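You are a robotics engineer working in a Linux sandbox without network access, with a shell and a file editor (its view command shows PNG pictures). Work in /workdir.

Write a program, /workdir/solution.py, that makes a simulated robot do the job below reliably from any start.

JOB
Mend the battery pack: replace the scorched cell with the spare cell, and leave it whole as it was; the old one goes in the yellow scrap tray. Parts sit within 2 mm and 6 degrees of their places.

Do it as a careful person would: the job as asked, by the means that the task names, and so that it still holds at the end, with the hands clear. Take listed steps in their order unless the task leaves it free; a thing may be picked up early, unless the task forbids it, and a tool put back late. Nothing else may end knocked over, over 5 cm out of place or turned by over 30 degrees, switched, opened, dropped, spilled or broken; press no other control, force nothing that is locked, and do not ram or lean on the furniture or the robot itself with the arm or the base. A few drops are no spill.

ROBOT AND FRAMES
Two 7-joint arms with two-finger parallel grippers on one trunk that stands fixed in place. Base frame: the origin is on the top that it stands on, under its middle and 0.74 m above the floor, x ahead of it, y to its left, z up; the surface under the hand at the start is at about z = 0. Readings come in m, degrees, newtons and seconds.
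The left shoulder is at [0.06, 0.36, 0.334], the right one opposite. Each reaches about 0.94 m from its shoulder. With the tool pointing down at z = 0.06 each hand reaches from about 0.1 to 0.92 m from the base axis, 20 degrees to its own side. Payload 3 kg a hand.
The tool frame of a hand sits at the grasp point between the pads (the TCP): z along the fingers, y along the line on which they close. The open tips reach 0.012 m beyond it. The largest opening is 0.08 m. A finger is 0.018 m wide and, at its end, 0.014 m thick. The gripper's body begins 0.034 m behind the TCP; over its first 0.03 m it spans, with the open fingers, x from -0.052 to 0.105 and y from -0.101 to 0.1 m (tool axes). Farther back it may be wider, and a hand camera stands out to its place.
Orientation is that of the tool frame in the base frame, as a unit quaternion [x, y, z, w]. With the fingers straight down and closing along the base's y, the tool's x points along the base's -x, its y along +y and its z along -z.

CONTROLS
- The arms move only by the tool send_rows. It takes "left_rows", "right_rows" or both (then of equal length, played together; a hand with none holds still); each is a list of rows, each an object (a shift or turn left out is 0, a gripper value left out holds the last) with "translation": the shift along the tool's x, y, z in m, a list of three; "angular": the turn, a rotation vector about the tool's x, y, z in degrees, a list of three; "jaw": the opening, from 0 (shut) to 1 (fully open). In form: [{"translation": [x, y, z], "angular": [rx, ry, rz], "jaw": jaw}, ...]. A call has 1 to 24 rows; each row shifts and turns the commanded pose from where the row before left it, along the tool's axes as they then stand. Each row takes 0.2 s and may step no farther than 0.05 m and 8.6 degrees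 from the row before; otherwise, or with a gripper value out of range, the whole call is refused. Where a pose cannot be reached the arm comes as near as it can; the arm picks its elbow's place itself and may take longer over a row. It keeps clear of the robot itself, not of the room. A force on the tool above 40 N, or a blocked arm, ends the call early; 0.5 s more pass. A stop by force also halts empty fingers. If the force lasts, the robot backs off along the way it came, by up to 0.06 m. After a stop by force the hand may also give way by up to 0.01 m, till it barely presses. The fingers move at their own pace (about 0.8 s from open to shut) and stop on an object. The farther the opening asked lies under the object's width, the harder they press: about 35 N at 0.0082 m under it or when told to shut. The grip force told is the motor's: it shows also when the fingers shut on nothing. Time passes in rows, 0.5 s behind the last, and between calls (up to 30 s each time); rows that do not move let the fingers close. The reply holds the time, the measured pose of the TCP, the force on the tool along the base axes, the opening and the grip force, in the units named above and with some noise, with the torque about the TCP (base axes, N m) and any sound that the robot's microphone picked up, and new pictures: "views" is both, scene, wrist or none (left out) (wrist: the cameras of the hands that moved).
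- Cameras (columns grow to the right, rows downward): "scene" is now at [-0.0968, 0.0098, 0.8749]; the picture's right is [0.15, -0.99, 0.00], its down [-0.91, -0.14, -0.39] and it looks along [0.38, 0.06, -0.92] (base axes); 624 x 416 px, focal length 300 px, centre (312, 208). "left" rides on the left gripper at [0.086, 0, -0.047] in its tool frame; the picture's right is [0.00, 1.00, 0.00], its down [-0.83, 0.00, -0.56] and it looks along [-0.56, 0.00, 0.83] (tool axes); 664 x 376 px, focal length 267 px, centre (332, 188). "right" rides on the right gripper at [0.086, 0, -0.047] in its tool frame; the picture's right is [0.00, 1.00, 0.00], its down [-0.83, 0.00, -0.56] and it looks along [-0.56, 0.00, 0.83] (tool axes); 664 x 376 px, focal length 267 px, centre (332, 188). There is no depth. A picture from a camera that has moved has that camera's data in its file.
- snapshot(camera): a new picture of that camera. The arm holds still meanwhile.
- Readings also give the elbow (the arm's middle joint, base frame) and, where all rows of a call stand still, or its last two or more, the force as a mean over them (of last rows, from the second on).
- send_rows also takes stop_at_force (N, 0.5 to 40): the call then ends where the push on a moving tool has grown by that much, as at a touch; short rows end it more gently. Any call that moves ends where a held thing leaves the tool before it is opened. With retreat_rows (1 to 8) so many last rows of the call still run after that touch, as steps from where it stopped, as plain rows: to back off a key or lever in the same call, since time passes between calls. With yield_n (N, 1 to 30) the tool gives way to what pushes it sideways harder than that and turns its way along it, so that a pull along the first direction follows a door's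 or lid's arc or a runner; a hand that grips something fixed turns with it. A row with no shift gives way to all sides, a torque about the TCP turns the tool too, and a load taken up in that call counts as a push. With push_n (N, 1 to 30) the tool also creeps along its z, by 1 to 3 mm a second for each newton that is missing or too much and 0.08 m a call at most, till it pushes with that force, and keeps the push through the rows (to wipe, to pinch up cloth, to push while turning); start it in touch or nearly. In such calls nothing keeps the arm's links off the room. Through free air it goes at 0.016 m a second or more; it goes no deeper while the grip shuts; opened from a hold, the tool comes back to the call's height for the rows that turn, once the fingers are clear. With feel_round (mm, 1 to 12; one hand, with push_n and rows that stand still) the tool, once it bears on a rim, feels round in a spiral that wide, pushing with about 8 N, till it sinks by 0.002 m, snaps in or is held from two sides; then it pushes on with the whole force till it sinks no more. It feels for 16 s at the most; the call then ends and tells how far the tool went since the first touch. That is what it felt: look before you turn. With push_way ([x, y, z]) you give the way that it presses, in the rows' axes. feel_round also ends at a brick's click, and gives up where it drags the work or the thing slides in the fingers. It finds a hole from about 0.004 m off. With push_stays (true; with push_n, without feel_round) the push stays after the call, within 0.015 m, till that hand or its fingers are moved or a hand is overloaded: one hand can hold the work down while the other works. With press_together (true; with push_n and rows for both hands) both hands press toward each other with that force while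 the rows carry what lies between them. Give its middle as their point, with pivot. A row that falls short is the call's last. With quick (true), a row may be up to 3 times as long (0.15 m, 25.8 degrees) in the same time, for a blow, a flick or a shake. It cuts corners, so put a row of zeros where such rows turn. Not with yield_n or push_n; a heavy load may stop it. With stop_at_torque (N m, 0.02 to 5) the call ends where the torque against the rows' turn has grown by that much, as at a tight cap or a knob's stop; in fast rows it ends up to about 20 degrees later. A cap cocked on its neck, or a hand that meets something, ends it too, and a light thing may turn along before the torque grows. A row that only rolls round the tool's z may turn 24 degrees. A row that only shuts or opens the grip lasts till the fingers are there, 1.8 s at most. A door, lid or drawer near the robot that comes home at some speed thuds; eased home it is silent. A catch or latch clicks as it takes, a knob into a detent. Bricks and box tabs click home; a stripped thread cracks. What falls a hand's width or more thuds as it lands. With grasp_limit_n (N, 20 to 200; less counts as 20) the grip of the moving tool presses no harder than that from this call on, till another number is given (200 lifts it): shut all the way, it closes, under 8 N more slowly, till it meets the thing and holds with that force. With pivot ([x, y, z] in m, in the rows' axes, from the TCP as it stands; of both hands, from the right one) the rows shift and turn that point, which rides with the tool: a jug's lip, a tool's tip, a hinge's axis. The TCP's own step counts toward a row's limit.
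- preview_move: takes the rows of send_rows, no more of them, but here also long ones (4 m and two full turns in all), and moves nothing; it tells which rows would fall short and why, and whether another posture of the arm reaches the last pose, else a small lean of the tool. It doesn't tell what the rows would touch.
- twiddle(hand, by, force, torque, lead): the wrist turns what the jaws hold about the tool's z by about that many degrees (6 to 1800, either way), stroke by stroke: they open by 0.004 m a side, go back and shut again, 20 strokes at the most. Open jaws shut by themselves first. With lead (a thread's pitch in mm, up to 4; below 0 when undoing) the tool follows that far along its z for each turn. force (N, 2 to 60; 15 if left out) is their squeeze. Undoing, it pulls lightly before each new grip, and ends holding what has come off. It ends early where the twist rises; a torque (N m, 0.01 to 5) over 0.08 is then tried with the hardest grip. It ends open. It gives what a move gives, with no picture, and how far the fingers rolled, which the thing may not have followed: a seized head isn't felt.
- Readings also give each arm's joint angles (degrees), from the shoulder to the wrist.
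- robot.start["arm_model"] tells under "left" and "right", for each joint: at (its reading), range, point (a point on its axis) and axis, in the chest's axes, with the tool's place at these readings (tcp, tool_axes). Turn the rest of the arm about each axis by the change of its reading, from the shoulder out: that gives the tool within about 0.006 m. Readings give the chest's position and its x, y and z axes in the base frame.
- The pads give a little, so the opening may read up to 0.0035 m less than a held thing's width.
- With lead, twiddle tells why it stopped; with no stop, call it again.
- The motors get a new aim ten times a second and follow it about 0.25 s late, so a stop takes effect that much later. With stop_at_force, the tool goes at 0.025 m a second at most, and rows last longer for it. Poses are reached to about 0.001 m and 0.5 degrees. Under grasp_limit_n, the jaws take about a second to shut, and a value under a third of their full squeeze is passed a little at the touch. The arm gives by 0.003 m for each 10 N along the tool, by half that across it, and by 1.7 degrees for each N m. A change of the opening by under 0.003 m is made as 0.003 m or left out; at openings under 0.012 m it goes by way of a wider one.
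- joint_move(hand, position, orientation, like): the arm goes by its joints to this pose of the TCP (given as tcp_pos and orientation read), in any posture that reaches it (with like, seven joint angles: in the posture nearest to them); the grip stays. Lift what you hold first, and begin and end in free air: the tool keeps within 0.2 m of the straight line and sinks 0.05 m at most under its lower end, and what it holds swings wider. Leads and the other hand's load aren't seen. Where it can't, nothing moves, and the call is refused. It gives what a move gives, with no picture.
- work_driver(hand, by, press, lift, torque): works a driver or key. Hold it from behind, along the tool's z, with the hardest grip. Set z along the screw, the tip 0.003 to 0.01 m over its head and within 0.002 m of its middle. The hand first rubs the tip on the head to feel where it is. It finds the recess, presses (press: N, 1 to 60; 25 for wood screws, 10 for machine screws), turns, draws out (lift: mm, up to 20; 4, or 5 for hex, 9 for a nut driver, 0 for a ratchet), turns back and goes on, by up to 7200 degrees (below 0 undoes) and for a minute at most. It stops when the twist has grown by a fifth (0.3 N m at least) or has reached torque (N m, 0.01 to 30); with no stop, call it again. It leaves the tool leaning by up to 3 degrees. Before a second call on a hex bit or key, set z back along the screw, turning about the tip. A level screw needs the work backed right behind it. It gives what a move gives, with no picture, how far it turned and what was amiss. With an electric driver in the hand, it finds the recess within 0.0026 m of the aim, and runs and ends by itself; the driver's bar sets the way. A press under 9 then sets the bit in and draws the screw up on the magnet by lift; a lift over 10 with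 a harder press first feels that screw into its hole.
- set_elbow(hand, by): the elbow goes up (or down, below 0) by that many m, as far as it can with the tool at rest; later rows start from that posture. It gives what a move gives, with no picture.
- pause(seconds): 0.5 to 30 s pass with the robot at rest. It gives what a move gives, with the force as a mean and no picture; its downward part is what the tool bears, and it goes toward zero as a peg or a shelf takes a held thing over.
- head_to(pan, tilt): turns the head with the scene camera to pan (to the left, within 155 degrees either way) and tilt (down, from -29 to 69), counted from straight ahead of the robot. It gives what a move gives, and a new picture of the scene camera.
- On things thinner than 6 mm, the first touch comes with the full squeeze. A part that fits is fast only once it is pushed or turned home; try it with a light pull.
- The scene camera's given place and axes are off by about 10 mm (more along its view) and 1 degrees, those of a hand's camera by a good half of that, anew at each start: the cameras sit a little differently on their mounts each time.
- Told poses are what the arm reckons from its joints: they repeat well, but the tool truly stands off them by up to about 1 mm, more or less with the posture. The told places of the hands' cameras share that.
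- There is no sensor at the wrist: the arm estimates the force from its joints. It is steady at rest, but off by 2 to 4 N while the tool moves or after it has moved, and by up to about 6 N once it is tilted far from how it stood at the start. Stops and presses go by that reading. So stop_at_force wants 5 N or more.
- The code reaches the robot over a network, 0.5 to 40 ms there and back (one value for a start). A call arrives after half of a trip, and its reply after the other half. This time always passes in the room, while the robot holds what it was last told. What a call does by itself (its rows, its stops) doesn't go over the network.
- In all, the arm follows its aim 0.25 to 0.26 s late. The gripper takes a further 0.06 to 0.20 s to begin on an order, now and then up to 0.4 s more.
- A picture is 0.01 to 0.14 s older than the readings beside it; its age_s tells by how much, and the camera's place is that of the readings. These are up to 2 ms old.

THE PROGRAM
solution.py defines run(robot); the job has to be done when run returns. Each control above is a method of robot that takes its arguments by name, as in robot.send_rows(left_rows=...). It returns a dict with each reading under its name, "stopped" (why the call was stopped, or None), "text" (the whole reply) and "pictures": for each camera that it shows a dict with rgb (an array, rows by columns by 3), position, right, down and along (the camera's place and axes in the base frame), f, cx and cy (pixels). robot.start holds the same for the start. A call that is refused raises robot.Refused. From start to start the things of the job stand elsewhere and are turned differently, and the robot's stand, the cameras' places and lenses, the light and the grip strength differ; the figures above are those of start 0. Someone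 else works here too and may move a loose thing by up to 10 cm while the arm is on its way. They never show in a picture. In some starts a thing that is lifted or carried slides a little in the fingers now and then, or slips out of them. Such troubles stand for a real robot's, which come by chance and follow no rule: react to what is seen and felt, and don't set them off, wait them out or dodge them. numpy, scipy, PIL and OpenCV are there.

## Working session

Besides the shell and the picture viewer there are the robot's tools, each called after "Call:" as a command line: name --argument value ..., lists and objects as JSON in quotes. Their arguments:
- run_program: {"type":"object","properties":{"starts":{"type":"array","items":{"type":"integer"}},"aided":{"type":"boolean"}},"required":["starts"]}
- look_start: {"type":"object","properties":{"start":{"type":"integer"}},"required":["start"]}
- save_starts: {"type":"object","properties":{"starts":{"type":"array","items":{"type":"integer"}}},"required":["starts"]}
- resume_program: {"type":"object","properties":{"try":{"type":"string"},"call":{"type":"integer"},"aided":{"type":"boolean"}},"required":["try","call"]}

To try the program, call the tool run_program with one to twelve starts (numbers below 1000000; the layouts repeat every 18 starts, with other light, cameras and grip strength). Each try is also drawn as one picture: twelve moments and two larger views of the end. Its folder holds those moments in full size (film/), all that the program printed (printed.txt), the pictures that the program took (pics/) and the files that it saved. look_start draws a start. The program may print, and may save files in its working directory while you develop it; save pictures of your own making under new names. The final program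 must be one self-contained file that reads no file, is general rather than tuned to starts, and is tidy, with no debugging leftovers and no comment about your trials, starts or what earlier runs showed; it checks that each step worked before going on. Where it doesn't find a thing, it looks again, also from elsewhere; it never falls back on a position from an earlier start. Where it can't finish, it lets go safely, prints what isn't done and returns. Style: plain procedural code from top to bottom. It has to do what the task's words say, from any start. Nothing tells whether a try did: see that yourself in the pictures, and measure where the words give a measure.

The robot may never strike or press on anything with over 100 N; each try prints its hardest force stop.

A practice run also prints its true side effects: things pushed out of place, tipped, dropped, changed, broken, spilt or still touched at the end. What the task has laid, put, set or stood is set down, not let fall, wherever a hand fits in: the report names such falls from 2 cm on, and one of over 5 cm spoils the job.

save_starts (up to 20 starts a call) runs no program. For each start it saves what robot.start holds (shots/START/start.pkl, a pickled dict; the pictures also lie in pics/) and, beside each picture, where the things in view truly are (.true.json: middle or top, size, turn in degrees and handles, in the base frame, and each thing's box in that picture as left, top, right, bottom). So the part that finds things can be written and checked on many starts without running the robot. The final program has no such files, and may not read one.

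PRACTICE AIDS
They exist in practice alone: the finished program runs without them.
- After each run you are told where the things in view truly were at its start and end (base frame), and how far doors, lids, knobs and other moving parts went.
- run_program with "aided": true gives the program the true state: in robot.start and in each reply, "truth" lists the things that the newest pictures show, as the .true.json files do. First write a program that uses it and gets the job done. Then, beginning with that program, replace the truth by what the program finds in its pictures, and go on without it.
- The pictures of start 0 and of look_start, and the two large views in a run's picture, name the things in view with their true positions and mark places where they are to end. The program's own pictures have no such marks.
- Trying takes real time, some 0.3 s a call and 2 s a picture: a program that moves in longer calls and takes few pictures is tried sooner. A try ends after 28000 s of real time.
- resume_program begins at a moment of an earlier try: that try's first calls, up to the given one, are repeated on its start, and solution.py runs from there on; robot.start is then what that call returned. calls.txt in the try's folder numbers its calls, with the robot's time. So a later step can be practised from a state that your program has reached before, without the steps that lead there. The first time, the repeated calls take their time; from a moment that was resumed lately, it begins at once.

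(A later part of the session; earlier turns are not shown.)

```bash
cd /workdir; cat > kin.py <<'E'
import numpy as np
from scipy.spatial.transform import Rotation as Rot
Z=np.array([0,0,1.])
MIR={'right':np.array([1.,1,1]),'left':np.array([1.,-1,1])}
SH=np.array([0.06,-0.36,0.334])
LIM=np.array([[-164,164],[-99,99],[-164,164],[6,174],[-164,164],[-33,179],[-209,119.]])
UP=np.array([0.0825,0,0.316]); FORE=np.array([-0.0825,0,0.384]); WR=np.array([-0.088,0,0.207])
def rz(t):
    t=np.radians(t); c,s=np.cos(t),np.sin(t); o=np.zeros_like(c)
    return np.stack([c,-s,o,s,c,o,o,o,o+1],-1).reshape(np.shape(t)+(3,3))
def ry(t):
    t=np.radians(t); c,s=np.cos(t),np.sin(t); o=np.zeros_like(c)
    return np.stack([c,o,s,o,o+1,o,-s,o,c],-1).reshape(np.shape(t)+(3,3))
def unit(a): return np.array([np.cos(np.radians(a)),np.sin(np.radians(a)),0])
def down(yaw,pitch=0.): return rz(yaw)@ry(180.-pitch)
def frames(q):
    q=np.asarray(q,float)
    R1=rz(q[...,0]); R3=R1@ry(q[...,1])@rz(q[...,2]); E=SH+R3@UP
    R4=R3@ry(q[...,3]); W=E+R4@FORE; R5=R4@rz(q[...,4]); R6=R5@ry(q[...,5])
    return [(SH+0*E,R1),(SH+0*E,R3),(E,R4),(W,R5),(W,R6),(W+R6@WR,R6@rz(q[...,6]))]
def fk(h,q):
    p,R=frames(q)[-1]; m=MIR[h]
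    return p*m,R*m*m[:,None]
def ik_all(h,p,R,q7):
    m=MIR[h]; p=p*m; R=R*m*m[:,None]
    R6=R@rz(-q7); d=p-R6@WR-SH
    l1,l2=np.linalg.norm(UP),np.linalg.norm(FORE)
    c=((d**2).sum(-1)-l1**2-l2**2)/(2*l1*l2)
    q4=np.degrees(np.arccos(np.clip(c,-1,1))+np.arctan2(UP[0],UP[2])-np.arctan2(FORE[0],FORE[2]))
    d4=ry(-q4)@UP+FORE; d6=np.einsum('nji,nj->ni',R6,d)
    s5=-d6[:,1]/d4[:,0]; ok=(abs(c)<1)&(abs(s5)<1); a5=np.degrees(np.arcsin(np.clip(s5,-1,1)))
    out=[]
    for q5 in (a5,(360-a5)%360-180):
        q6=np.degrees(np.arctan2(d4[:,0]*np.cos(np.radians(q5)),d4[:,2])-np.arctan2(d6[:,0],d6[:,2])); q6=(q6+107)%360-107
        R3=R6@ry(-q6)@rz(-q5)@ry(-q4)
        for s in (1,-1):
            q2=s*np.degrees(np.arccos(np.clip(R3[:,2,2],-1,1)))
            q1=np.degrees(np.arctan2(s*R3[:,1,2],s*R3[:,0,2])); q3=np.degrees(np.arctan2(s*R3[:,2,1],-s*R3[:,2,0]))
            out.append(np.stack([q1,q2,q3,q4,q5,q6,q7],-1)[ok])
    q=np.vstack(out)
    return q[((q>LIM[:,0])&(q<LIM[:,1])).all(1)]
BALLS=[[(0,-0.065,0,0.062),(0,0.065,0,0.062),(0,0.03,-0.08,0.065),(0,-0.03,-0.08,0.06)],
       [(0,0,0.08,0.07),(0,0,0.15,0.062),(0.015,0,0.22,0.066)],
       [(0,0.055,0,0.06),(0,-0.055,0,0.06),(-0.05,0,0.06,0.066),(-0.0825,0,0.13,0.06),(-0.0825,0,0.19,0.06)],
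       [(0,0.05,-0.15,0.05),(0,0.085,-0.10,0.04),(0,0.088,-0.05,0.042),(0,0.08,0,0.05)],
       [(0,0.005,0,0.056),(-0.045,0,0,0.056),(-0.088,0,-0.04,0.047),(-0.088,0,0.01,0.049),(-0.088,0,0.06,0.049)],
       [(0,-0.075,-0.066,0.034),(0,-0.04,-0.066,0.034),(0,0.04,-0.066,0.034),(0,0.075,-0.066,0.034),(0,0,-0.115,0.049),(-0.022,0,-0.062,0.032),(0.045,0,-0.075,0.02),(0.09,0,-0.056,0.021),(0,0,-0.02,0.015)]]
RAD=np.concatenate([np.array(b)[:,3] for b in BALLS]); LINK=np.concatenate([[i]*len(b) for i,b in enumerate(BALLS)])
def balls(h,q):
    return np.concatenate([p[...,None,:]+np.array(b)[:,:3]@np.swapaxes(R,-1,-2) for (p,R),b in zip(frames(q),BALLS)],-2)*MIR[h]
FIX=np.array([(0.06,s*0.36,z,r) for s in (1,-1) for z,r in ((0.03,0.075),(0.1,0.066),(0.18,0.062))]+[(-0.02,s*y,0.04,0.075) for s in (1,-1) for y in (0.33,0.39)]+
   [(0,0,0.02,0.056),(0,0,0.07,0.04),(0.05,0.012,0.098,0.024),(0.05,-0.012,0.098,0.024),(0.015,0,0.1,0.034)]+[(-0.18*(z-0.11),0,z,0.024) for z in np.arange(0.14,0.85,0.035)])
def gap(A,ra,B,rb): return (np.linalg.norm(A[...,:,None,:]-B[...,None,:,:],axis=-1)-ra[:,None]-rb).min((-1,-2))
def room(B,leaf):
    c,a=leaf; u=unit(a); n=unit(a+90); d=B-c
    front=-(d@n+0.0965)*0.883+B[...,2]*0.469
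    g=np.maximum(np.maximum(front,abs(d@u)-0.21),B[...,2]-0.265)
    return (np.minimum(g,np.minimum(0.72-B[...,1],0.73-B[...,0]))-RAD).min(-1)
def own(B):
    return np.minimum(gap(B[...,LINK>=2,:],RAD[LINK>=2],FIX[:,:3],FIX[:,3]),gap(B[...,LINK>=4,:],RAD[LINK>=4],B[...,LINK<=1,:],RAD[LINK<=1]))
E
cat > t3.py <<'E'
from kin import *
import json
np.set_printoptions(suppress=True,linewidth=200,precision=3)
D=json.load(open('runs/009_start13/coll.json'))+json.load(open('runs/009_start5/coll.json'))
D.append(dict(ql=[61.9, 23.6, -13.2, 151.5, -48.7, -7.5, 46.1],qr=[48.2, 20.8, -2.5, 148.0, 60.2, 17.5, -139.6],msg=['x'],stopped=None))
for d in D: print(bool(d['msg']),bool(d['stopped']),round(gap(balls('left',d['ql']),RAD,balls('right',d['qr']),RAD),4),end='; ')
print(fk('left',D[-1]['ql']))
Q7=np.arange(-205,117,3.)
def cands(h,p,R,leaf,j5max):
    q=ik_all(h,p,R,Q7)
    q=q[(abs(q[:,2])<95)&(abs(q[:,4])<j5max)]
    if not len(q): return q,None,None
    B=balls(h,q); mg=np.minimum(q-LIM[:,0],LIM[:,1]-q).min(1)
    sc=np.minimum(np.minimum(room(B,leaf),own(B)),(mg-2)*0.004)
    k=sc>0
    return q[k],B[k],sc[k]
for j5max in (25,70,160):
  for i in range(18):
    T={t['name']:t for t in json.load(open(f'shots/{i}/pics/000_scene.true.json'))['things']}
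    c=np.array(T['battery pack shell']['centre'])*[1,1,0]; a=T['battery pack shell']['yaw']
    leaf=(np.array(T['leaflet']['centre'])*[1,1,0],T['leaflet']['yaw'])
    best=[]
    for H,P in (('right','left'),('left','right')):
        for e in (0,180):
            u=unit(a+e); bb=(-1,)
            for ph in (-8,0,8,16):
                qh,Bh,sh=cands(H,c+0.12*u+0.035*Z,down(a+e+180,ph),leaf,j5max)
                if not len(qh): continue
                for s,pp in ((0,0),(-0.02,0),(0,8),(-0.02,8),(-0.02,-8),(-0.04,-10)):
                    qp,Bp,sp=cands(P,c+s*u+0.04*Z,down(a+e,pp),leaf,j5max)
                    if not len(qp): continue
                    g=np.minimum(gap(Bh[:,None],RAD,Bp[None],RAD),np.minimum(sh[:,None],sp[None]))
                    g2=np.minimum(g,0.02)-1e-5*(abs(qh[:,None,4])+abs(qp[None,:,4]))
                    k=np.unravel_index(g2.argmax(),g.shape)
                    if g2[k]>bb[0]: bb=(round(g2[k],4),H,e,ph,s,pp,np.round(qh[k[0]]),np.round(qp[k[1]]))
            best.append(bb)
    best.sort(key=lambda b:-b[0]); print(j5max,i,c[:2],a,*best[0])
E
time python3 t3.py
```

```text
False True 0.0038; False True 0.0006; True True 0.0006; True False -0.0029; True False -0.0033; True False -0.0035; False True 0.0019; False True 0.0002; False True 0.0004; True False -0.0023; False True 0.001; False True 0.0001; True True 0.0001; True False -0.0043; True False -0.0034; False True -0.0104; False True 0.0023; False True 0.0023; True True 0.0011; False True 0.0028; True False 0.0011; (array([0.282, 0.008, 0.026]), array([[-0.59 ,  0.8  ,  0.11 ],
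       [ 0.787,  0.6  , -0.143],
       [-0.18 ,  0.002, -0.984]]))
25 0 [0.283 0.005] -53.0 0.02 right 0 -8 -0.02 8 [ 71.  20. -24. 153.   0.  10. -79.] [ 61.  18.  -3. 158.   1.  -4.   5.]
25 1 [ 0.266 -0.022] -131.0 0.02 left 180 -8 -0.02 8 [ 73.  20. -23. 152.  -1.  11. -79.] [ 66.  16.  -6. 162.   1.  -6.  11.]
25 2 [0.246 0.094] -128.0 0.0199 left 180 16 -0.02 0 [ -33.   21.   49.  167.  -13.    5. -100.] [ 68.  23.   1. 141.  -1.  16.  17.]
25 3 [0.18  0.144] -82.0 -0.0405 left 0 16 -0.02 8 [  41.   18.   24.  150.  -24.   31. -175.] [  88.   31.   -9.  123.    4.   34. -202.]
25 4 [0.278 0.081] -96.0 0.02 right 0 -8 -0.02 8 [ 72.  17. -12. 153.   1.  18. -25.] [ 20.  15.  25. 167.  -0.  -6. -52.]
25 5 [0.197 0.001] -111.0 0.0132 left 180 -8 0 8 [ 90.  13. -30. 167.   1.   7. -52.] [ 69.  17.   0. 161.   2.  -5.  -1.]
25 6 [ 0.284 -0.033] -123.0 0.02 left 180 -8 -0.02 8 [ 73.  20. -23. 151.   1.  13. -73.] [ 55.  16.   1. 162.  -1.  -6.  -1.]
25 7 [0.356 0.074] -100.0 0.02 right 0 -8 -0.02 8 [ 61.  20. -10. 146.  -1.  21. -28.] [ 15.  19.  23. 156.   0.   3. -64.]
25 8 [0.292 0.027] -93.0 0.02 right 0 -8 -0.02 8 [ 71.  15. -18. 159.   0.  14. -34.] [ 31.  18.  19. 159.  -2.  -2. -43.]
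25 9 [0.343 0.071] -102.0 0.02 right 0 8 0 0 [ 36.  20.  12. 156.   0.  -2. -31.] [ 44.  17.   1. 153.  -2.  10. -55.]
25 10 [0.144 0.029] -108.0 -1
25 11 [0.171 0.087] -115.0 -0.0407 right 180 16 -0.02 8 [  75.   39.   -2.  106.    5.   51. -175.] [  80.   10.  -11.  166.  -21.   11. -205.]
25 12 [0.277 0.078] -113.0 0.02 right 0 -8 -0.02 8 [ 65.  15.  -2. 155.  -0.  18.  -4.] [ 15.  15.  29. 165.  -0.  -1. -70.]
25 13 [0.201 0.1  ] -102.0 -0.0395 right 180 16 -0.02 8 [  66.   43.    9.  100.   -9.   54. -178.] [  78.   10.  -14.  166.  -13.   11. -205.]
25 14 [0.177 0.094] -94.0 -0.0398 right 180 16 -0.02 8 [  65.   42.   15.  103.  -15.   53. -178.] [  92.   10.  -21.  166.    3.   12. -205.]
25 15 [ 0.339 -0.033] -101.0 0.0182 right 0 0 0 8 [ 39.  13.  -0. 166.   0.   1. -40.] [ 36.  25.  16. 142.  -2.   9. -49.]
25 16 [ 0.295 -0.022] -109.0 0.02 left 180 -8 -0.02 8 [ 70.  18. -22. 155.  -2.  13. -58.] [ 44.  17.   9. 159.   0.  -4. -19.]
25 17 [0.308 0.037] -155.0 0.02 right 0 16 -0.02 0 [112.  23. -35. 163.  -1. -12.  56.] [  47.   18.    2.  152.   -3.   10. -103.]
70 0 [0.283 0.005] -53.0 0.02 right 0 -8 -0.02 8 [ 71.  20. -24. 153.   0.  10. -79.] [ 61.  18.  -3. 158.   1.  -4.   5.]
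70 1 [ 0.266 -0.022] -131.0 0.02 left 180 -8 -0.02 8 [ 73.  20. -23. 152.  -1.  11. -79.] [ 66.  16.  -6. 162.   1.  -6.  11.]
70 2 [0.246 0.094] -128.0 0.0199 left 180 16 -0.02 0 [ -33.   21.   49.  167.  -13.    5. -100.] [ 68.  23.   1. 141.  -1.  16.  17.]
70 3 [0.18  0.144] -82.0 -0.0243 right 180 8 -0.02 8 [  79.   43.    2.  100.   -6.   45. -193.] [150.  26. -64. 166.  69.  26. 116.]
70 4 [0.278 0.081] -96.0 0.02 right 0 -8 -0.02 8 [ 72.  17. -12. 153.   1.  18. -25.] [ 20.  15.  25. 167.  -0.  -6. -52.]
70 5 [0.197 0.001] -111.0 0.0194 left 180 8 0 0 [ 29.  16.   6. 167. -55.  -8. -22.] [ 70.  16.  -1. 157.   2.   8.  -1.]
70 6 [ 0.284 -0.033] -123.0 0.02 left 180 -8 -0.02 8 [ 73.  20. -23. 151.   1.  13. -73.] [ 55.  16.   1. 162.  -1.  -6.  -1.]
70 7 [0.356 0.074] -100.0 0.02 right 0 -8 -0.02 8 [ 61.  20. -10. 146.  -1.  21. -28.] [ 15.  19.  23. 156.   0.   3. -64.]
70 8 [0.292 0.027] -93.0 0.02 right 0 -8 -0.02 8 [ 71.  15. -18. 159.   0.  14. -34.] [ 31.  18.  19. 159.  -2.  -2. -43.]
70 9 [0.343 0.071] -102.0 0.02 right 0 8 0 0 [ 36.  20.  12. 156.   0.  -2. -31.] [ 44.  17.   1. 153.  -2.  10. -55.]
70 10 [0.144 0.029] -108.0 0.0026 right 0 8 -0.04 -10 [ 39.  26.  53. 171.  57. -27. -40.] [104.  11. -28. 165.  -1.  14. -31.]
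70 11 [0.171 0.087] -115.0 0.0001 right 180 16 -0.02 0 [  75.   39.   -2.  106.    5.   51. -175.] [124.  16. -37. 163.  68.  10.  86.]
70 12 [0.277 0.078] -113.0 0.02 right 0 -8 -0.02 8 [ 65.  15.  -2. 155.  -0.  18.  -4.] [ 15.  15.  29. 165.  -0.  -1. -70.]
70 13 [0.201 0.1  ] -102.0 0.0097 right 180 16 -0.02 8 [  71.   42.    4.  100.   -4.   54. -181.] [142.  27. -58. 161.  60.  24. 104.]
70 14 [0.177 0.094] -94.0 -0.0094 right 180 16 0 8 [  80.   40.   -2.  104.   -1.   52. -187.] [150.  28. -62. 163.  66.  27. 110.]
70 15 [ 0.339 -0.033] -101.0 0.0197 right 0 8 0 0 [ 20.  16.   7. 167. -30.  -9. -22.] [ 54.  24.   0. 139.  -1.  17. -46.]
70 16 [ 0.295 -0.022] -109.0 0.02 left 180 -8 -0.02 8 [ 70.  18. -22. 155.  -2.  13. -58.] [ 44.  17.   9. 159.   0.  -4. -19.]
70 17 [0.308 0.037] -155.0 0.02 right 0 16 -0.02 0 [112.  23. -35. 163.  -1. -12.  56.] [  47.   18.    2.  152.   -3.   10. -103.]
160 0 [0.283 0.005] -53.0 0.02 right 0 -8 -0.02 8 [ 71.  20. -24. 153.   0.  10. -79.] [ 61.  18.  -3. 158.   1.  -4.   5.]
160 1 [ 0.266 -0.022] -131.0 0.02 left 180 -8 -0.02 8 [ 73.  20. -23. 152.  -1.  11. -79.] [ 66.  16.  -6. 162.   1.  -6.  11.]
160 2 [0.246 0.094] -128.0 0.0199 left 180 16 -0.02 0 [ -33.   21.   49.  167.  -13.    5. -100.] [ 68.  23.   1. 141.  -1.  16.  17.]
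160 3 [0.18  0.144] -82.0 0.0165 right 0 16 0 0 [ 42.  23.  23. 159.  -2. -14. -34.] [103.  24. -57. 164. -96. -20.  62.]
160 4 [0.278 0.081] -96.0 0.02 right 0 -8 -0.02 8 [ 72.  17. -12. 153.   1.  18. -25.] [ 20.  15.  25. 167.  -0.  -6. -52.]
160 5 [0.197 0.001] -111.0 0.0194 left 180 8 0 0 [ 29.  16.   6. 167. -55.  -8. -22.] [ 70.  16.  -1. 157.   2.   8.  -1.]
160 6 [ 0.284 -0.033] -123.0 0.02 left 180 -8 -0.02 8 [ 73.  20. -23. 151.   1.  13. -73.] [ 55.  16.   1. 162.  -1.  -6.  -1.]
160 7 [0.356 0.074] -100.0 0.02 right 0 -8 -0.02 8 [ 61.  20. -10. 146.  -1.  21. -28.] [ 15.  19.  23. 156.   0.   3. -64.]
160 8 [0.292 0.027] -93.0 0.02 right 0 -8 -0.02 8 [ 71.  15. -18. 159.   0.  14. -34.] [ 31.  18.  19. 159.  -2.  -2. -43.]
160 9 [0.343 0.071] -102.0 0.02 right 0 8 0 0 [ 36.  20.  12. 156.   0.  -2. -31.] [ 44.  17.   1. 153.  -2.  10. -55.]
160 10 [0.144 0.029] -108.0 0.0109 right 0 16 -0.04 -10 [ -21.   47.   66.  168. -127.   40.   89.] [104.  11. -28. 165.  -1.  14. -31.]
160 11 [0.171 0.087] -115.0 0.019 left 180 0 -0.04 -10 [  40.   13.  -15.  167. -104.   -4.   14.] [ 70.  20.   6. 144.  -0.  26.  11.]
160 12 [0.277 0.078] -113.0 0.02 right 0 -8 -0.02 8 [ 65.  15.  -2. 155.  -0.  18.  -4.] [ 15.  15.  29. 165.  -0.  -1. -70.]
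160 13 [0.201 0.1  ] -102.0 0.019 left 180 -8 -0.02 8 [ 101.   34.  -67.  165. -100.  -24.   35.] [ 71.  22.   2. 148.   2.   2.  -7.]
160 14 [0.177 0.094] -94.0 0.0187 left 180 0 -0.02 0 [  34.   13.   -5.  167. -130.   -1.   65.] [ 74.  21.   1. 145.  -1.  14. -10.]
160 15 [ 0.339 -0.033] -101.0 0.0197 right 0 8 0 0 [ 20.  16.   7. 167. -30.  -9. -22.] [ 54.  24.   0. 139.  -1.  17. -46.]
160 16 [ 0.295 -0.022] -109.0 0.02 left 180 -8 -0.02 8 [ 70.  18. -22. 155.  -2.  13. -58.] [ 44.  17.   9. 159.   0.  -4. -19.]
160 17 [0.308 0.037] -155.0 0.02 right 0 16 -0.02 0 [112.  23. -35. 163.  -1. -12.  56.] [  47.   18.    2.  152.   -3.   10. -103.]
real	1m58.751s
user	1m43.987s
sys	0m12.863s
```

```bash
mkdir -p /workdir/src; cd /workdir/src; cat > a_head.py <<'E'
"""Mend the battery pack: cover off, board off, swap the scorched cell, board and cover back on."""
import cv2
import numpy as np
from scipy import ndimage
from scipy.optimize import least_squares
from scipy.spatial.transform import Rotation

HANDS = ("left", "right")
OTHER = {"left": "right", "right": "left"}
UP = np.array([0.0, 0.0, 1.0])
state = {}


class Trouble(Exception):
    """A step that did not work."""


# ---------------------------------------------------------------- geometry

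def rot_z(degrees):
    c, s = np.cos(np.radians(degrees)), np.sin(np.radians(degrees))
    o = np.zeros_like(c)
    return np.stack([c, -s, o, s, c, o, o, o, o + 1], -1).reshape(np.shape(c) + (3, 3))


def rot_y(degrees):
    c, s = np.cos(np.radians(degrees)), np.sin(np.radians(degrees))
    o = np.zeros_like(c)
    return np.stack([c, o, s, o, o + 1, o, -s, o, c], -1).reshape(np.shape(c) + (3, 3))


def frame(position, axes):
    T = np.eye(4)
    T[:3, :3], T[:3, 3] = axes, position
    return T


def flat(x, y, z, yaw):
    """The frame of a thing that lies level."""
    return frame([x, y, z], rot_z(yaw))


def shift(x=0.0, y=0.0, z=0.0):
    return frame([x, y, z], np.eye(3))


def twist(vector):
    """A frame from a shift and a rotation vector."""
    return frame(vector[:3], Rotation.from_rotvec(vector[3:6]).as_matrix())


def inverse(T):
    return frame(-T[:3, :3].T @ T[:3, 3], T[:3, :3].T)


def apply(T, points):
    return np.asarray(points) @ T[:3, :3].T + T[:3, 3]


def yaw_of(T):
    return np.degrees(np.arctan2(T[1, 1], T[0, 1])) - 90.0


def wrap(degrees):
    return (degrees + 180.0) % 360.0 - 180.0


def difference(A, B):
    """Distance (m) and angle (degrees) between two frames."""
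    turn = Rotation.from_matrix(A[:3, :3].T @ B[:3, :3]).magnitude()
    return np.linalg.norm(A[:3, 3] - B[:3, 3]), np.degrees(turn)


def downward(x, y, z, heading, lean=0.0):
    """A tool frame with the fingers down; the hand camera looks towards heading."""
    return frame([x, y, z], rot_z(heading) @ rot_y(180.0 - lean))


def at_height(T, z):
    return shift(z=z - T[2, 3]) @ T


E
cat > b_arm.py <<'E'
# ---------------------------------------------------------------- the arms' shape and reach
# The right arm is modelled; the left one is its mirror image.

MIRROR = {"right": np.array([1.0, 1.0, 1.0]), "left": np.array([1.0, -1.0, 1.0])}
SHOULDER = np.array([0.06, -0.36, 0.334])
UPPER_ARM = np.array([0.0825, 0.0, 0.316])
FOREARM = np.array([-0.0825, 0.0, 0.384])
WRIST = np.array([-0.088, 0.0, 0.207])
LIMITS = np.array([[-164, 164], [-99, 99], [-164, 164], [6, 174], [-164, 164], [-33, 179], [-209, 119]])
LINK_BALLS = [np.array(balls) for balls in (
    [(0, -0.065, 0, 0.062), (0, 0.065, 0, 0.062), (0, 0.03, -0.08, 0.065), (0, -0.03, -0.08, 0.06)],
    [(0, 0, 0.08, 0.07), (0, 0, 0.15, 0.062), (0.015, 0, 0.22, 0.066)],
    [(0, 0.055, 0, 0.06), (0, -0.055, 0, 0.06), (-0.05, 0, 0.06, 0.066), (-0.0825, 0, 0.13, 0.06),
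     (-0.0825, 0, 0.19, 0.06)],
    [(0, 0.05, -0.15, 0.05), (0, 0.085, -0.1, 0.04), (0, 0.088, -0.05, 0.042), (0, 0.08, 0, 0.05)],
    [(0, 0.005, 0, 0.056), (-0.045, 0, 0, 0.056), (-0.088, 0, -0.04, 0.047), (-0.088, 0, 0.01, 0.049),
     (-0.088, 0, 0.06, 0.049)],
    [(0, -0.075, -0.066, 0.035), (0, -0.04, -0.066, 0.035), (0, 0.04, -0.066, 0.035), (0, 0.075, -0.066, 0.035),
     (0, 0, -0.115, 0.049), (-0.022, 0, -0.062, 0.033), (0.045, 0, -0.075, 0.02), (0.09, 0, -0.056, 0.022),
     (0, -0.035, -0.01, 0.022), (0, 0.035, -0.01, 0.022)])]
RADII = np.concatenate([balls[:, 3] for balls in LINK_BALLS])
LINK = np.concatenate([[i] * len(balls) for i, balls in enumerate(LINK_BALLS)])
FIXED_BALLS = np.array(
    [(0.06, side * 0.36, z, r) for side in (1, -1) for z, r in ((0.03, 0.075), (0.1, 0.066), (0.18, 0.062))]
    + [(-0.02, side * y, 0.04, 0.075) for side in (1, -1) for y in (0.33, 0.39)]
    + [(0, 0, 0.02, 0.056), (0, 0, 0.07, 0.04), (0.05, 0.012, 0.098, 0.024), (0.05, -0.012, 0.098, 0.024),
       (0.015, 0, 0.1, 0.034)]
    + [(-0.18 * (z - 0.11), 0, z, 0.024) for z in np.arange(0.14, 0.85, 0.035)])
WORK_LIMIT = 0.70
LEAFLET_HALF_WIDTH, LEAFLET_HEIGHT, LEAFLET_SLOPE = 0.21, 0.265, np.radians(62.0)
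MARGIN = 0.01
PARKED = np.array([-25.0, -22.0, 0.0, 131.0, 0.0, 71.0, -25.0])


def link_frames(q):
    q = np.asarray(q, float)
    r1 = rot_z(q[..., 0])
    r3 = r1 @ rot_y(q[..., 1]) @ rot_z(q[..., 2])
    r4 = r3 @ rot_y(q[..., 3])
    r5 = r4 @ rot_z(q[..., 4])
    r6 = r5 @ rot_y(q[..., 5])
    elbow = SHOULDER + r3 @ UPPER_ARM
    wrist = elbow + r4 @ FOREARM
    shoulder = np.broadcast_to(SHOULDER, elbow.shape)
    return [(shoulder, r1), (shoulder, r3), (elbow, r4), (wrist, r5), (wrist, r6),
            (wrist + r6 @ WRIST, r6 @ rot_z(q[..., 6]))]


def tool_at(hand, q):
    position, axes = link_frames(q)[-1]
    m = MIRROR[hand]
    return frame(position * m, axes * m * m[:, None])


def arm_balls(hand, q):
    balls = [p[..., None, :] + b[:, :3] @ np.swapaxes(axes, -1, -2) for (p, axes), b in zip(link_frames(q), LINK_BALLS)]
    return np.concatenate(balls, -2) * MIRROR[hand]


def postures(hand, T):
    """Joint angles that reach the tool frame with the elbow up, the most natural first."""
    m = MIRROR[hand]
    position, axes = T[:3, 3] * m, T[:3, :3] * m * m[:, None]
    out = position - 0.207 * axes[:, 2] - SHOULDER
    middle = wrap(np.degrees(np.arctan2(out[1], out[0])) - yaw_of(axes) + 45.0) - 45.0
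    q7 = middle + np.concatenate([np.arange(-4, 4.1, 0.5), np.arange(6, 57, 2.0), -np.arange(6, 57, 2.0)])
    r6 = axes @ rot_z(-q7)
    reach = position - r6 @ WRIST - SHOULDER
    a, b = np.linalg.norm(UPPER_ARM), np.linalg.norm(FOREARM)
    bend = ((reach ** 2).sum(-1) - a * a - b * b) / (2 * a * b)
    q4 = np.degrees(np.arccos(np.clip(bend, -1, 1)) + np.arctan2(UPPER_ARM[0], UPPER_ARM[2])
                    - np.arctan2(FOREARM[0], FOREARM[2]))
    d4 = rot_y(-q4) @ UPPER_ARM + FOREARM
    d6 = np.einsum("nji,nj->ni", r6, reach)
    roll = -d6[:, 1] / d4[:, 0]
    q5 = np.degrees(np.arcsin(np.clip(roll, -1, 1)))
    q6 = wrap(np.degrees(np.arctan2(d4[:, 0] * np.cos(np.radians(q5)), d4[:, 2]) - np.arctan2(d6[:, 0], d6[:, 2])))
    r3 = r6 @ rot_y(-q6) @ rot_z(-q5) @ rot_y(-q4)
    sign = np.where(r3[:, 2, 0] <= 0, 1.0, -1.0)
    q2 = sign * np.degrees(np.arccos(np.clip(r3[:, 2, 2], -1, 1)))
    q1 = np.degrees(np.arctan2(sign * r3[:, 1, 2], sign * r3[:, 0, 2]))
    q3 = np.degrees(np.arctan2(sign * r3[:, 2, 1], -sign * r3[:, 2, 0]))
    q = np.stack([q1, q2, q3, q4, q5, q6, q7], -1)
    spare = np.minimum(q - LIMITS[:, 0], LIMITS[:, 1] - q)
    good = (abs(bend) < 0.97) & (abs(roll) < 0.75) & (abs(q3) < 45) & (spare.min(-1) > 3.5)
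    awkward = (q3 / 30) ** 2 + (q5 / 30) ** 2 + (np.clip(7 - spare, 0, None) ** 2).sum(-1) / 4
    return q[good][np.argsort(awkward[good])]


def ball_gap(A, a_radii, B, b_radii):
    distance = np.linalg.norm(A[..., :, None, :] - B[..., None, :, :], axis=-1)
    return (distance - a_radii[:, None] - b_radii).min((-1, -2))


def room_gap(balls, radii):
    """Gap to the leaflet's stand, the walls and the robot's fixed parts."""
    gap = WORK_LIMIT - balls[..., :2].max(-1)
    if state.get("leaflet") is not None:
        x, y, z = np.moveaxis(apply(inverse(state["leaflet"]), balls), -1, 0)
        face = z * np.cos(LEAFLET_SLOPE) - y * np.sin(LEAFLET_SLOPE)
        gap = np.minimum(gap, np.maximum(face, np.maximum(abs(x) - LEAFLET_HALF_WIDTH, z - LEAFLET_HEIGHT)) - 0.005)
    return np.minimum((gap - radii).min(-1), ball_gap(balls, radii, FIXED_BALLS[:, :3], FIXED_BALLS[:, 3]))


def clearance(hand, q, other_q=PARKED, load=0.0):
    """The least gap round the arm at these joint angles; load is the half length of what it holds."""
    balls = arm_balls(hand, q)
    outer, radii = balls[..., LINK >= 2, :], RADII[LINK >= 2]
    far, far_radii = balls[..., LINK >= 4, :], RADII[LINK >= 4]
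    if load:
        position, axes = link_frames(q)[-1]
        line = np.outer(np.linspace(-1, 1, 7), [load, 0, 0]) + [0, 0, 0.008]
        held = (position[..., None, :] + line @ np.swapaxes(axes, -1, -2)) * MIRROR[hand]
        outer, radii = np.concatenate([outer, held], -2), np.append(radii, [0.022] * 7)
    gap = np.minimum(room_gap(outer, radii), ball_gap(outer, radii, arm_balls(OTHER[hand], other_q), RADII))
    return np.minimum(gap, ball_gap(far, far_radii, balls[..., LINK <= 1, :], RADII[LINK <= 1]) + 0.01)


def posture(hand, T, other_q=PARKED, load=0.0, margin=MARGIN):
    """The most natural joint angles that reach the tool frame and keep clear, or None."""
    q = postures(hand, T)
    for some in (q[:1], q[1::3]):
        if len(some):
            clear = clearance(hand, some, other_q, load) > margin
            if clear.any():
                return some[clear][0]
    return None


def reaches(hand, frames, load=0.0, margin=MARGIN):
    return all(posture(hand, T, load=load, margin=margin) is not None for T in frames)


E
cat > c_move.py <<'E'
# ---------------------------------------------------------------- moving

def call(name, **arguments):
    reply = getattr(state["robot"], name)(**arguments)
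    if "left_tcp_pos" in reply:
        state["reply"] = reply
    return reply


def reading(hand, name):
    return np.array(state["reply"][hand + "_" + name], float)


def tool(hand):
    return frame(reading(hand, "tcp_pos"), Rotation.from_quat(reading(hand, "orientation")).as_matrix())


def joints(hand):
    return reading(hand, "joint angles")


def heard(sound):
    return any("heard" in line and sound in line for line in state["reply"]["text"].split("\n"))


def straight(hand, goal, step=0.02, opening=None, rest=0, **options):
    """Moves the tool along a line. Tells whether the move ran through without a stop."""
    start = tool(hand)
    way = goal[:3, 3] - start[:3, 3]
    turn = Rotation.from_matrix(start[:3, :3].T @ goal[:3, :3]).as_rotvec()
    count = int(np.clip(np.ceil(max(np.linalg.norm(way) / step, np.degrees(np.linalg.norm(turn)) / 5)), 1, 24 - rest))
    rows = []
    for i in range(count):
        axes = start[:3, :3] @ Rotation.from_rotvec(turn * i / count).as_matrix()
        rows.append({"translation": (axes.T @ way / count).tolist(), "angular": np.degrees(turn / count).tolist()})
        if opening is not None:
            rows[-1]["jaw"] = opening / 0.08
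    reply = call("send_rows", **{hand + "_rows": rows + [{}] * rest}, **options)
    return not reply["stopped"]


def settle(hand, goal, step=0.02, opening=None, within=0.0005):
    """Moves the tool along a line and corrects what is left over."""
    for _ in range(4):
        if not straight(hand, goal, step, opening):
            raise Trouble("the %s hand met something" % hand)
        distance, angle = difference(tool(hand), goal)
        if distance < within and angle < 700 * within:
            return
    if distance > 0.003 or angle > 2:
        raise Trouble("the %s hand does not reach its place" % hand)


def set_opening(hand, opening, **options):
    call("send_rows", **{hand + "_rows": [{"jaw": opening / 0.08}]}, **options)
    return float(reading(hand, "width"))


def legs(hand, start, end, load, depth=0):
    """Splits a move by the joints until the tool keeps its height on each leg."""
    A, B, M = tool_at(hand, start), tool_at(hand, end), tool_at(hand, (start + end) / 2)
    low, high = sorted((A[2, 3], B[2, 3]))
    if depth > 2 or (M[2, 3] > low - 0.004 and (not load or M[2, 3] < high + 0.008)):
        return [end]
    middle = postures(hand, at_height(M, (low + high) / 2))
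    if not len(middle):
        return [end]
    return legs(hand, start, middle[0], load, depth + 1) + legs(hand, middle[0], end, load, depth + 1)


def route(hand, start, end, other_q, load):
    """Joint angles to pass through on a clear way from start to end, or None."""
    A, B = tool_at(hand, start), tool_at(hand, end)
    floor = min(A[2, 3], B[2, 3], 0.1) - 0.007
    need = min(MARGIN, clearance(hand, np.array([start, end]), other_q, load).min() - 0.002)
    detours = [[]]
    M = tool_at(hand, (start + end) / 2)
    for dx, dy in ((0.05, 0), (-0.05, 0), (0, 0.06), (0, -0.06), (0.1, 0), (-0.1, 0)):
        detours += [[shift(dx, dy) @ at_height(M, max(M[2, 3], floor + 0.007))], [shift(dx, dy) @ A], [shift(dx, dy) @ B]]
    for z in (0.14, 0.22, 0.34):
        a, b = at_height(A, max(z, A[2, 3])), at_height(B, max(z, B[2, 3]))
        detours += [[a], [b], [a, b]]
    for detour in detours:
        stops = [postures(hand, T) for T in detour]
        if not all(len(q) for q in stops):
            continue
        path = [start]
        for q in [q[0] for q in stops] + [end]:
            path += legs(hand, path[-1], q, load)
        fine = np.vstack([np.linspace(p, q, 3 + int(abs(q - p).max() / 3)) for p, q in zip(path, path[1:])])
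        if link_frames(fine)[-1][0][:, 2].min() > floor and clearance(hand, fine, other_q, load).min() > need:
            return path[1:]
    return None


def go_to_joints(hand, end, goal, load=0.0):
    path = route(hand, joints(hand), end, joints(OTHER[hand]), load)
    if path is None:
        raise Trouble("there is no clear way for the %s hand" % hand)
    for q in path:
        T = goal if q is path[-1] else tool_at(hand, q)
        try:
            reply = call("joint_move", hand=hand, position=T[:3, 3].tolist(),
                         orientation=Rotation.from_matrix(T[:3, :3]).as_quat().tolist(), like=q.tolist())
        except state["robot"].Refused as refusal:
            raise Trouble("the %s arm refused a move: %s" % (hand, refusal))
        if reply["stopped"]:
            raise Trouble("the %s arm was stopped: %s" % (hand, reply["stopped"]))


def rise(hand, z):
    if tool(hand)[2, 3] < z - 0.003:
        straight(hand, at_height(tool(hand), z))


def park(hand):
    if abs(joints(hand) - PARKED).max() > 15:
        rise(hand, 0.06)
        go_to_joints(hand, PARKED, tool_at(hand, PARKED))


def travel(hand, goal, load=0.0, alone=True):
    """Takes the tool through free air to the goal; alone, the other arm is parked first."""
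    if alone:
        park(OTHER[hand])
    end = posture(hand, goal, joints(OTHER[hand]), load, MARGIN / 2)
    if end is None:
        raise Trouble("the %s hand cannot reach its next place" % hand)
    distance, angle = difference(tool(hand), goal)
    if distance < 0.03 and angle < 5 and abs(joints(hand) - end).max() < 20:
        straight(hand, goal)
    else:
        go_to_joints(hand, end, goal, load)


E
cat > t_plan.py <<'E'
import json,time
np.set_printoptions(suppress=True,linewidth=200,precision=3)
print(tool_at('left',PARKED))
def two_hands(pack):
    best=None
    for holder in HANDS:
        puller=OTHER[holder]
        for end in (0,180):
            F=pack@flat(0,0,0,end)
            for lean in (8,15,0):
                hold=F@downward(0.12,0,0.022,180,lean)
                qh=posture(holder,at_height(hold,0.04))
                if qh is None or not reaches(holder,[hold,at_height(hold,0.06)]): continue
                for s in (0,-0.015,-0.03):
                    pull=F@downward(s,0,0.025,0)
                    qs=[posture(puller,at_height(pull,z),qh,margin=0.012) for z in (0.025,0.06)]
                    if any(q is None for q in qs): continue
                    g=min(clearance(puller,np.array(qs),qh).min(),clearance(holder,qh,qs[0]),0.025)-2e-4*max(abs(q[[2,4]]).max() for q in qs+[qh])
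                    if best is None or g>best[0]: best=(round(g,4),holder,end,lean,s,np.round(qh),np.round(qs[1]))
    return best
for i in range(18):
    T={t['name']:t for t in json.load(open(f'../shots/{i}/pics/000_scene.true.json'))['things']}
    c=T['battery pack shell']['centre']; pack=flat(c[0],c[1],0,T['battery pack shell']['yaw'])
    c=T['leaflet']['centre']; state['leaflet']=flat(c[0],c[1],0,T['leaflet']['yaw'])@shift(y=-0.0965)
    t=time.time(); b=two_hands(pack)
    print(i,b,round(time.time()-t,2),{h[0]:[int(any(reaches(h,[pack@downward(s,0,z,e) for z in (0.02,0.06)]) for e in (0,180))) for s in (-0.072,0,0.072)] for h in HANDS})
E
cat a_head.py b_arm.py t_plan.py > /tmp/t.py; python3 /tmp/t.py
```

```text
[[-1.    -0.     0.     0.455]
 [ 0.     1.     0.     0.544]
 [-0.     0.    -1.     0.404]
 [ 0.     0.     0.     1.   ]]
0 (np.float64(0.0247), 'right', 0, 0, -0.03, array([ 42.,  17.,   0., 154.,  -0.,   9., -85.]), array([ 58.,  12.,   0., 157.,  -0.,  11.,   5.])) 0.1 {'l': [1, 1, 1], 'r': [1, 1, 1]}
1 (np.float64(0.0234), 'left', 180, 0, -0.03, array([ 46.,  17.,   0., 153.,   0.,  10., -85.]), array([ 59.,   9.,   0., 161.,  -0.,  10.,  10.])) 0.09 {'l': [1, 1, 1], 'r': [1, 1, 1]}
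2 (np.float64(0.0129), 'right', 0, 0, -0.015, array([ 73.,  15.,  -0., 158.,  -0.,   7.,  21.]), array([ 52.,   5.,   0., 169.,  -0.,   6., -76.])) 0.12 {'l': [1, 1, 1], 'r': [1, 1, 1]}
3 None 0.05 {'l': [0, 0, 1], 'r': [1, 1, 1]}
4 (np.float64(0.025), 'right', 0, 0, -0.015, array([ 57.,  15.,  -0., 157.,   0.,   7., -27.]), array([ 50.,   7.,   0., 165.,  -0.,   8., -46.])) 0.09 {'l': [1, 1, 1], 'r': [1, 1, 1]}
5 (np.float64(0.0103), 'left', 180, 8, 0, array([ 23.,  14.,  13., 168., -48.,  -6., -28.]), array([ 69.,  11.,   0., 158.,  -0.,  11.,   0.])) 0.09 {'l': [1, 1, 0], 'r': [1, 1, 0]}
6 (np.float64(0.025), 'left', 180, 0, -0.015, array([ 45.,  18.,   0., 152.,  -0.,  10., -78.]), array([ 56.,  11.,   0., 158.,  -0.,  11.,  -1.])) 0.08 {'l': [1, 1, 1], 'r': [1, 1, 1]}
7 (np.float64(0.025), 'left', 180, 0, -0.015, array([ 28.,  13.,   0., 161.,  -0.,   5., -72.]), array([ 55.,  23.,   0., 134.,   0.,  22., -25.])) 0.1 {'l': [1, 1, 1], 'r': [1, 1, 1]}
8 (np.float64(0.025), 'left', 180, 0, -0.015, array([ 42.,  11.,   0., 168.,  -0.,   1., -51.]), array([ 58.,  16.,  -0., 148.,   0.,  16., -29.])) 0.1 {'l': [1, 1, 1], 'r': [1, 1, 1]}
9 None 0.07 {'l': [0, 0, 1], 'r': [0, 0, 1]}
10 None 0.04 {'l': [0, 0, 0], 'r': [1, 0, 0]}
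11 None 0.04 {'l': [0, 1, 0], 'r': [1, 1, 0]}
12 (np.float64(0.025), 'right', 0, 0, -0.015, array([ 63.,  14.,  -0., 160.,   0.,   6.,  -4.]), array([ 50.,   8.,   0., 164.,   0.,   8., -63.])) 0.12 {'l': [1, 1, 1], 'r': [1, 1, 1]}
13 None 0.04 {'l': [0, 1, 1], 'r': [1, 1, 1]}
14 None 0.03 {'l': [0, 0, 0], 'r': [1, 1, 0]}
15 None 0.07 {'l': [0, 0, 1], 'r': [0, 0, 1]}
16 (np.float64(0.0231), 'left', 180, 0, -0.03, array([ 44.,  15.,   0., 157.,  -0.,   8., -65.]), array([ 54.,  11.,   0., 158.,  -0.,  11., -17.])) 0.09 {'l': [1, 1, 1], 'r': [1, 1, 1]}
17 (np.float64(0.0146), 'right', 0, 8, 0, array([ 93.,  17., -21., 162.,   2.,  -3.,  46.]), array([ 26.,  15.,  21., 153., -22.,  14., -87.])) 0.1 {'l': [1, 1, 1], 'r': [1, 1, 1]}
```

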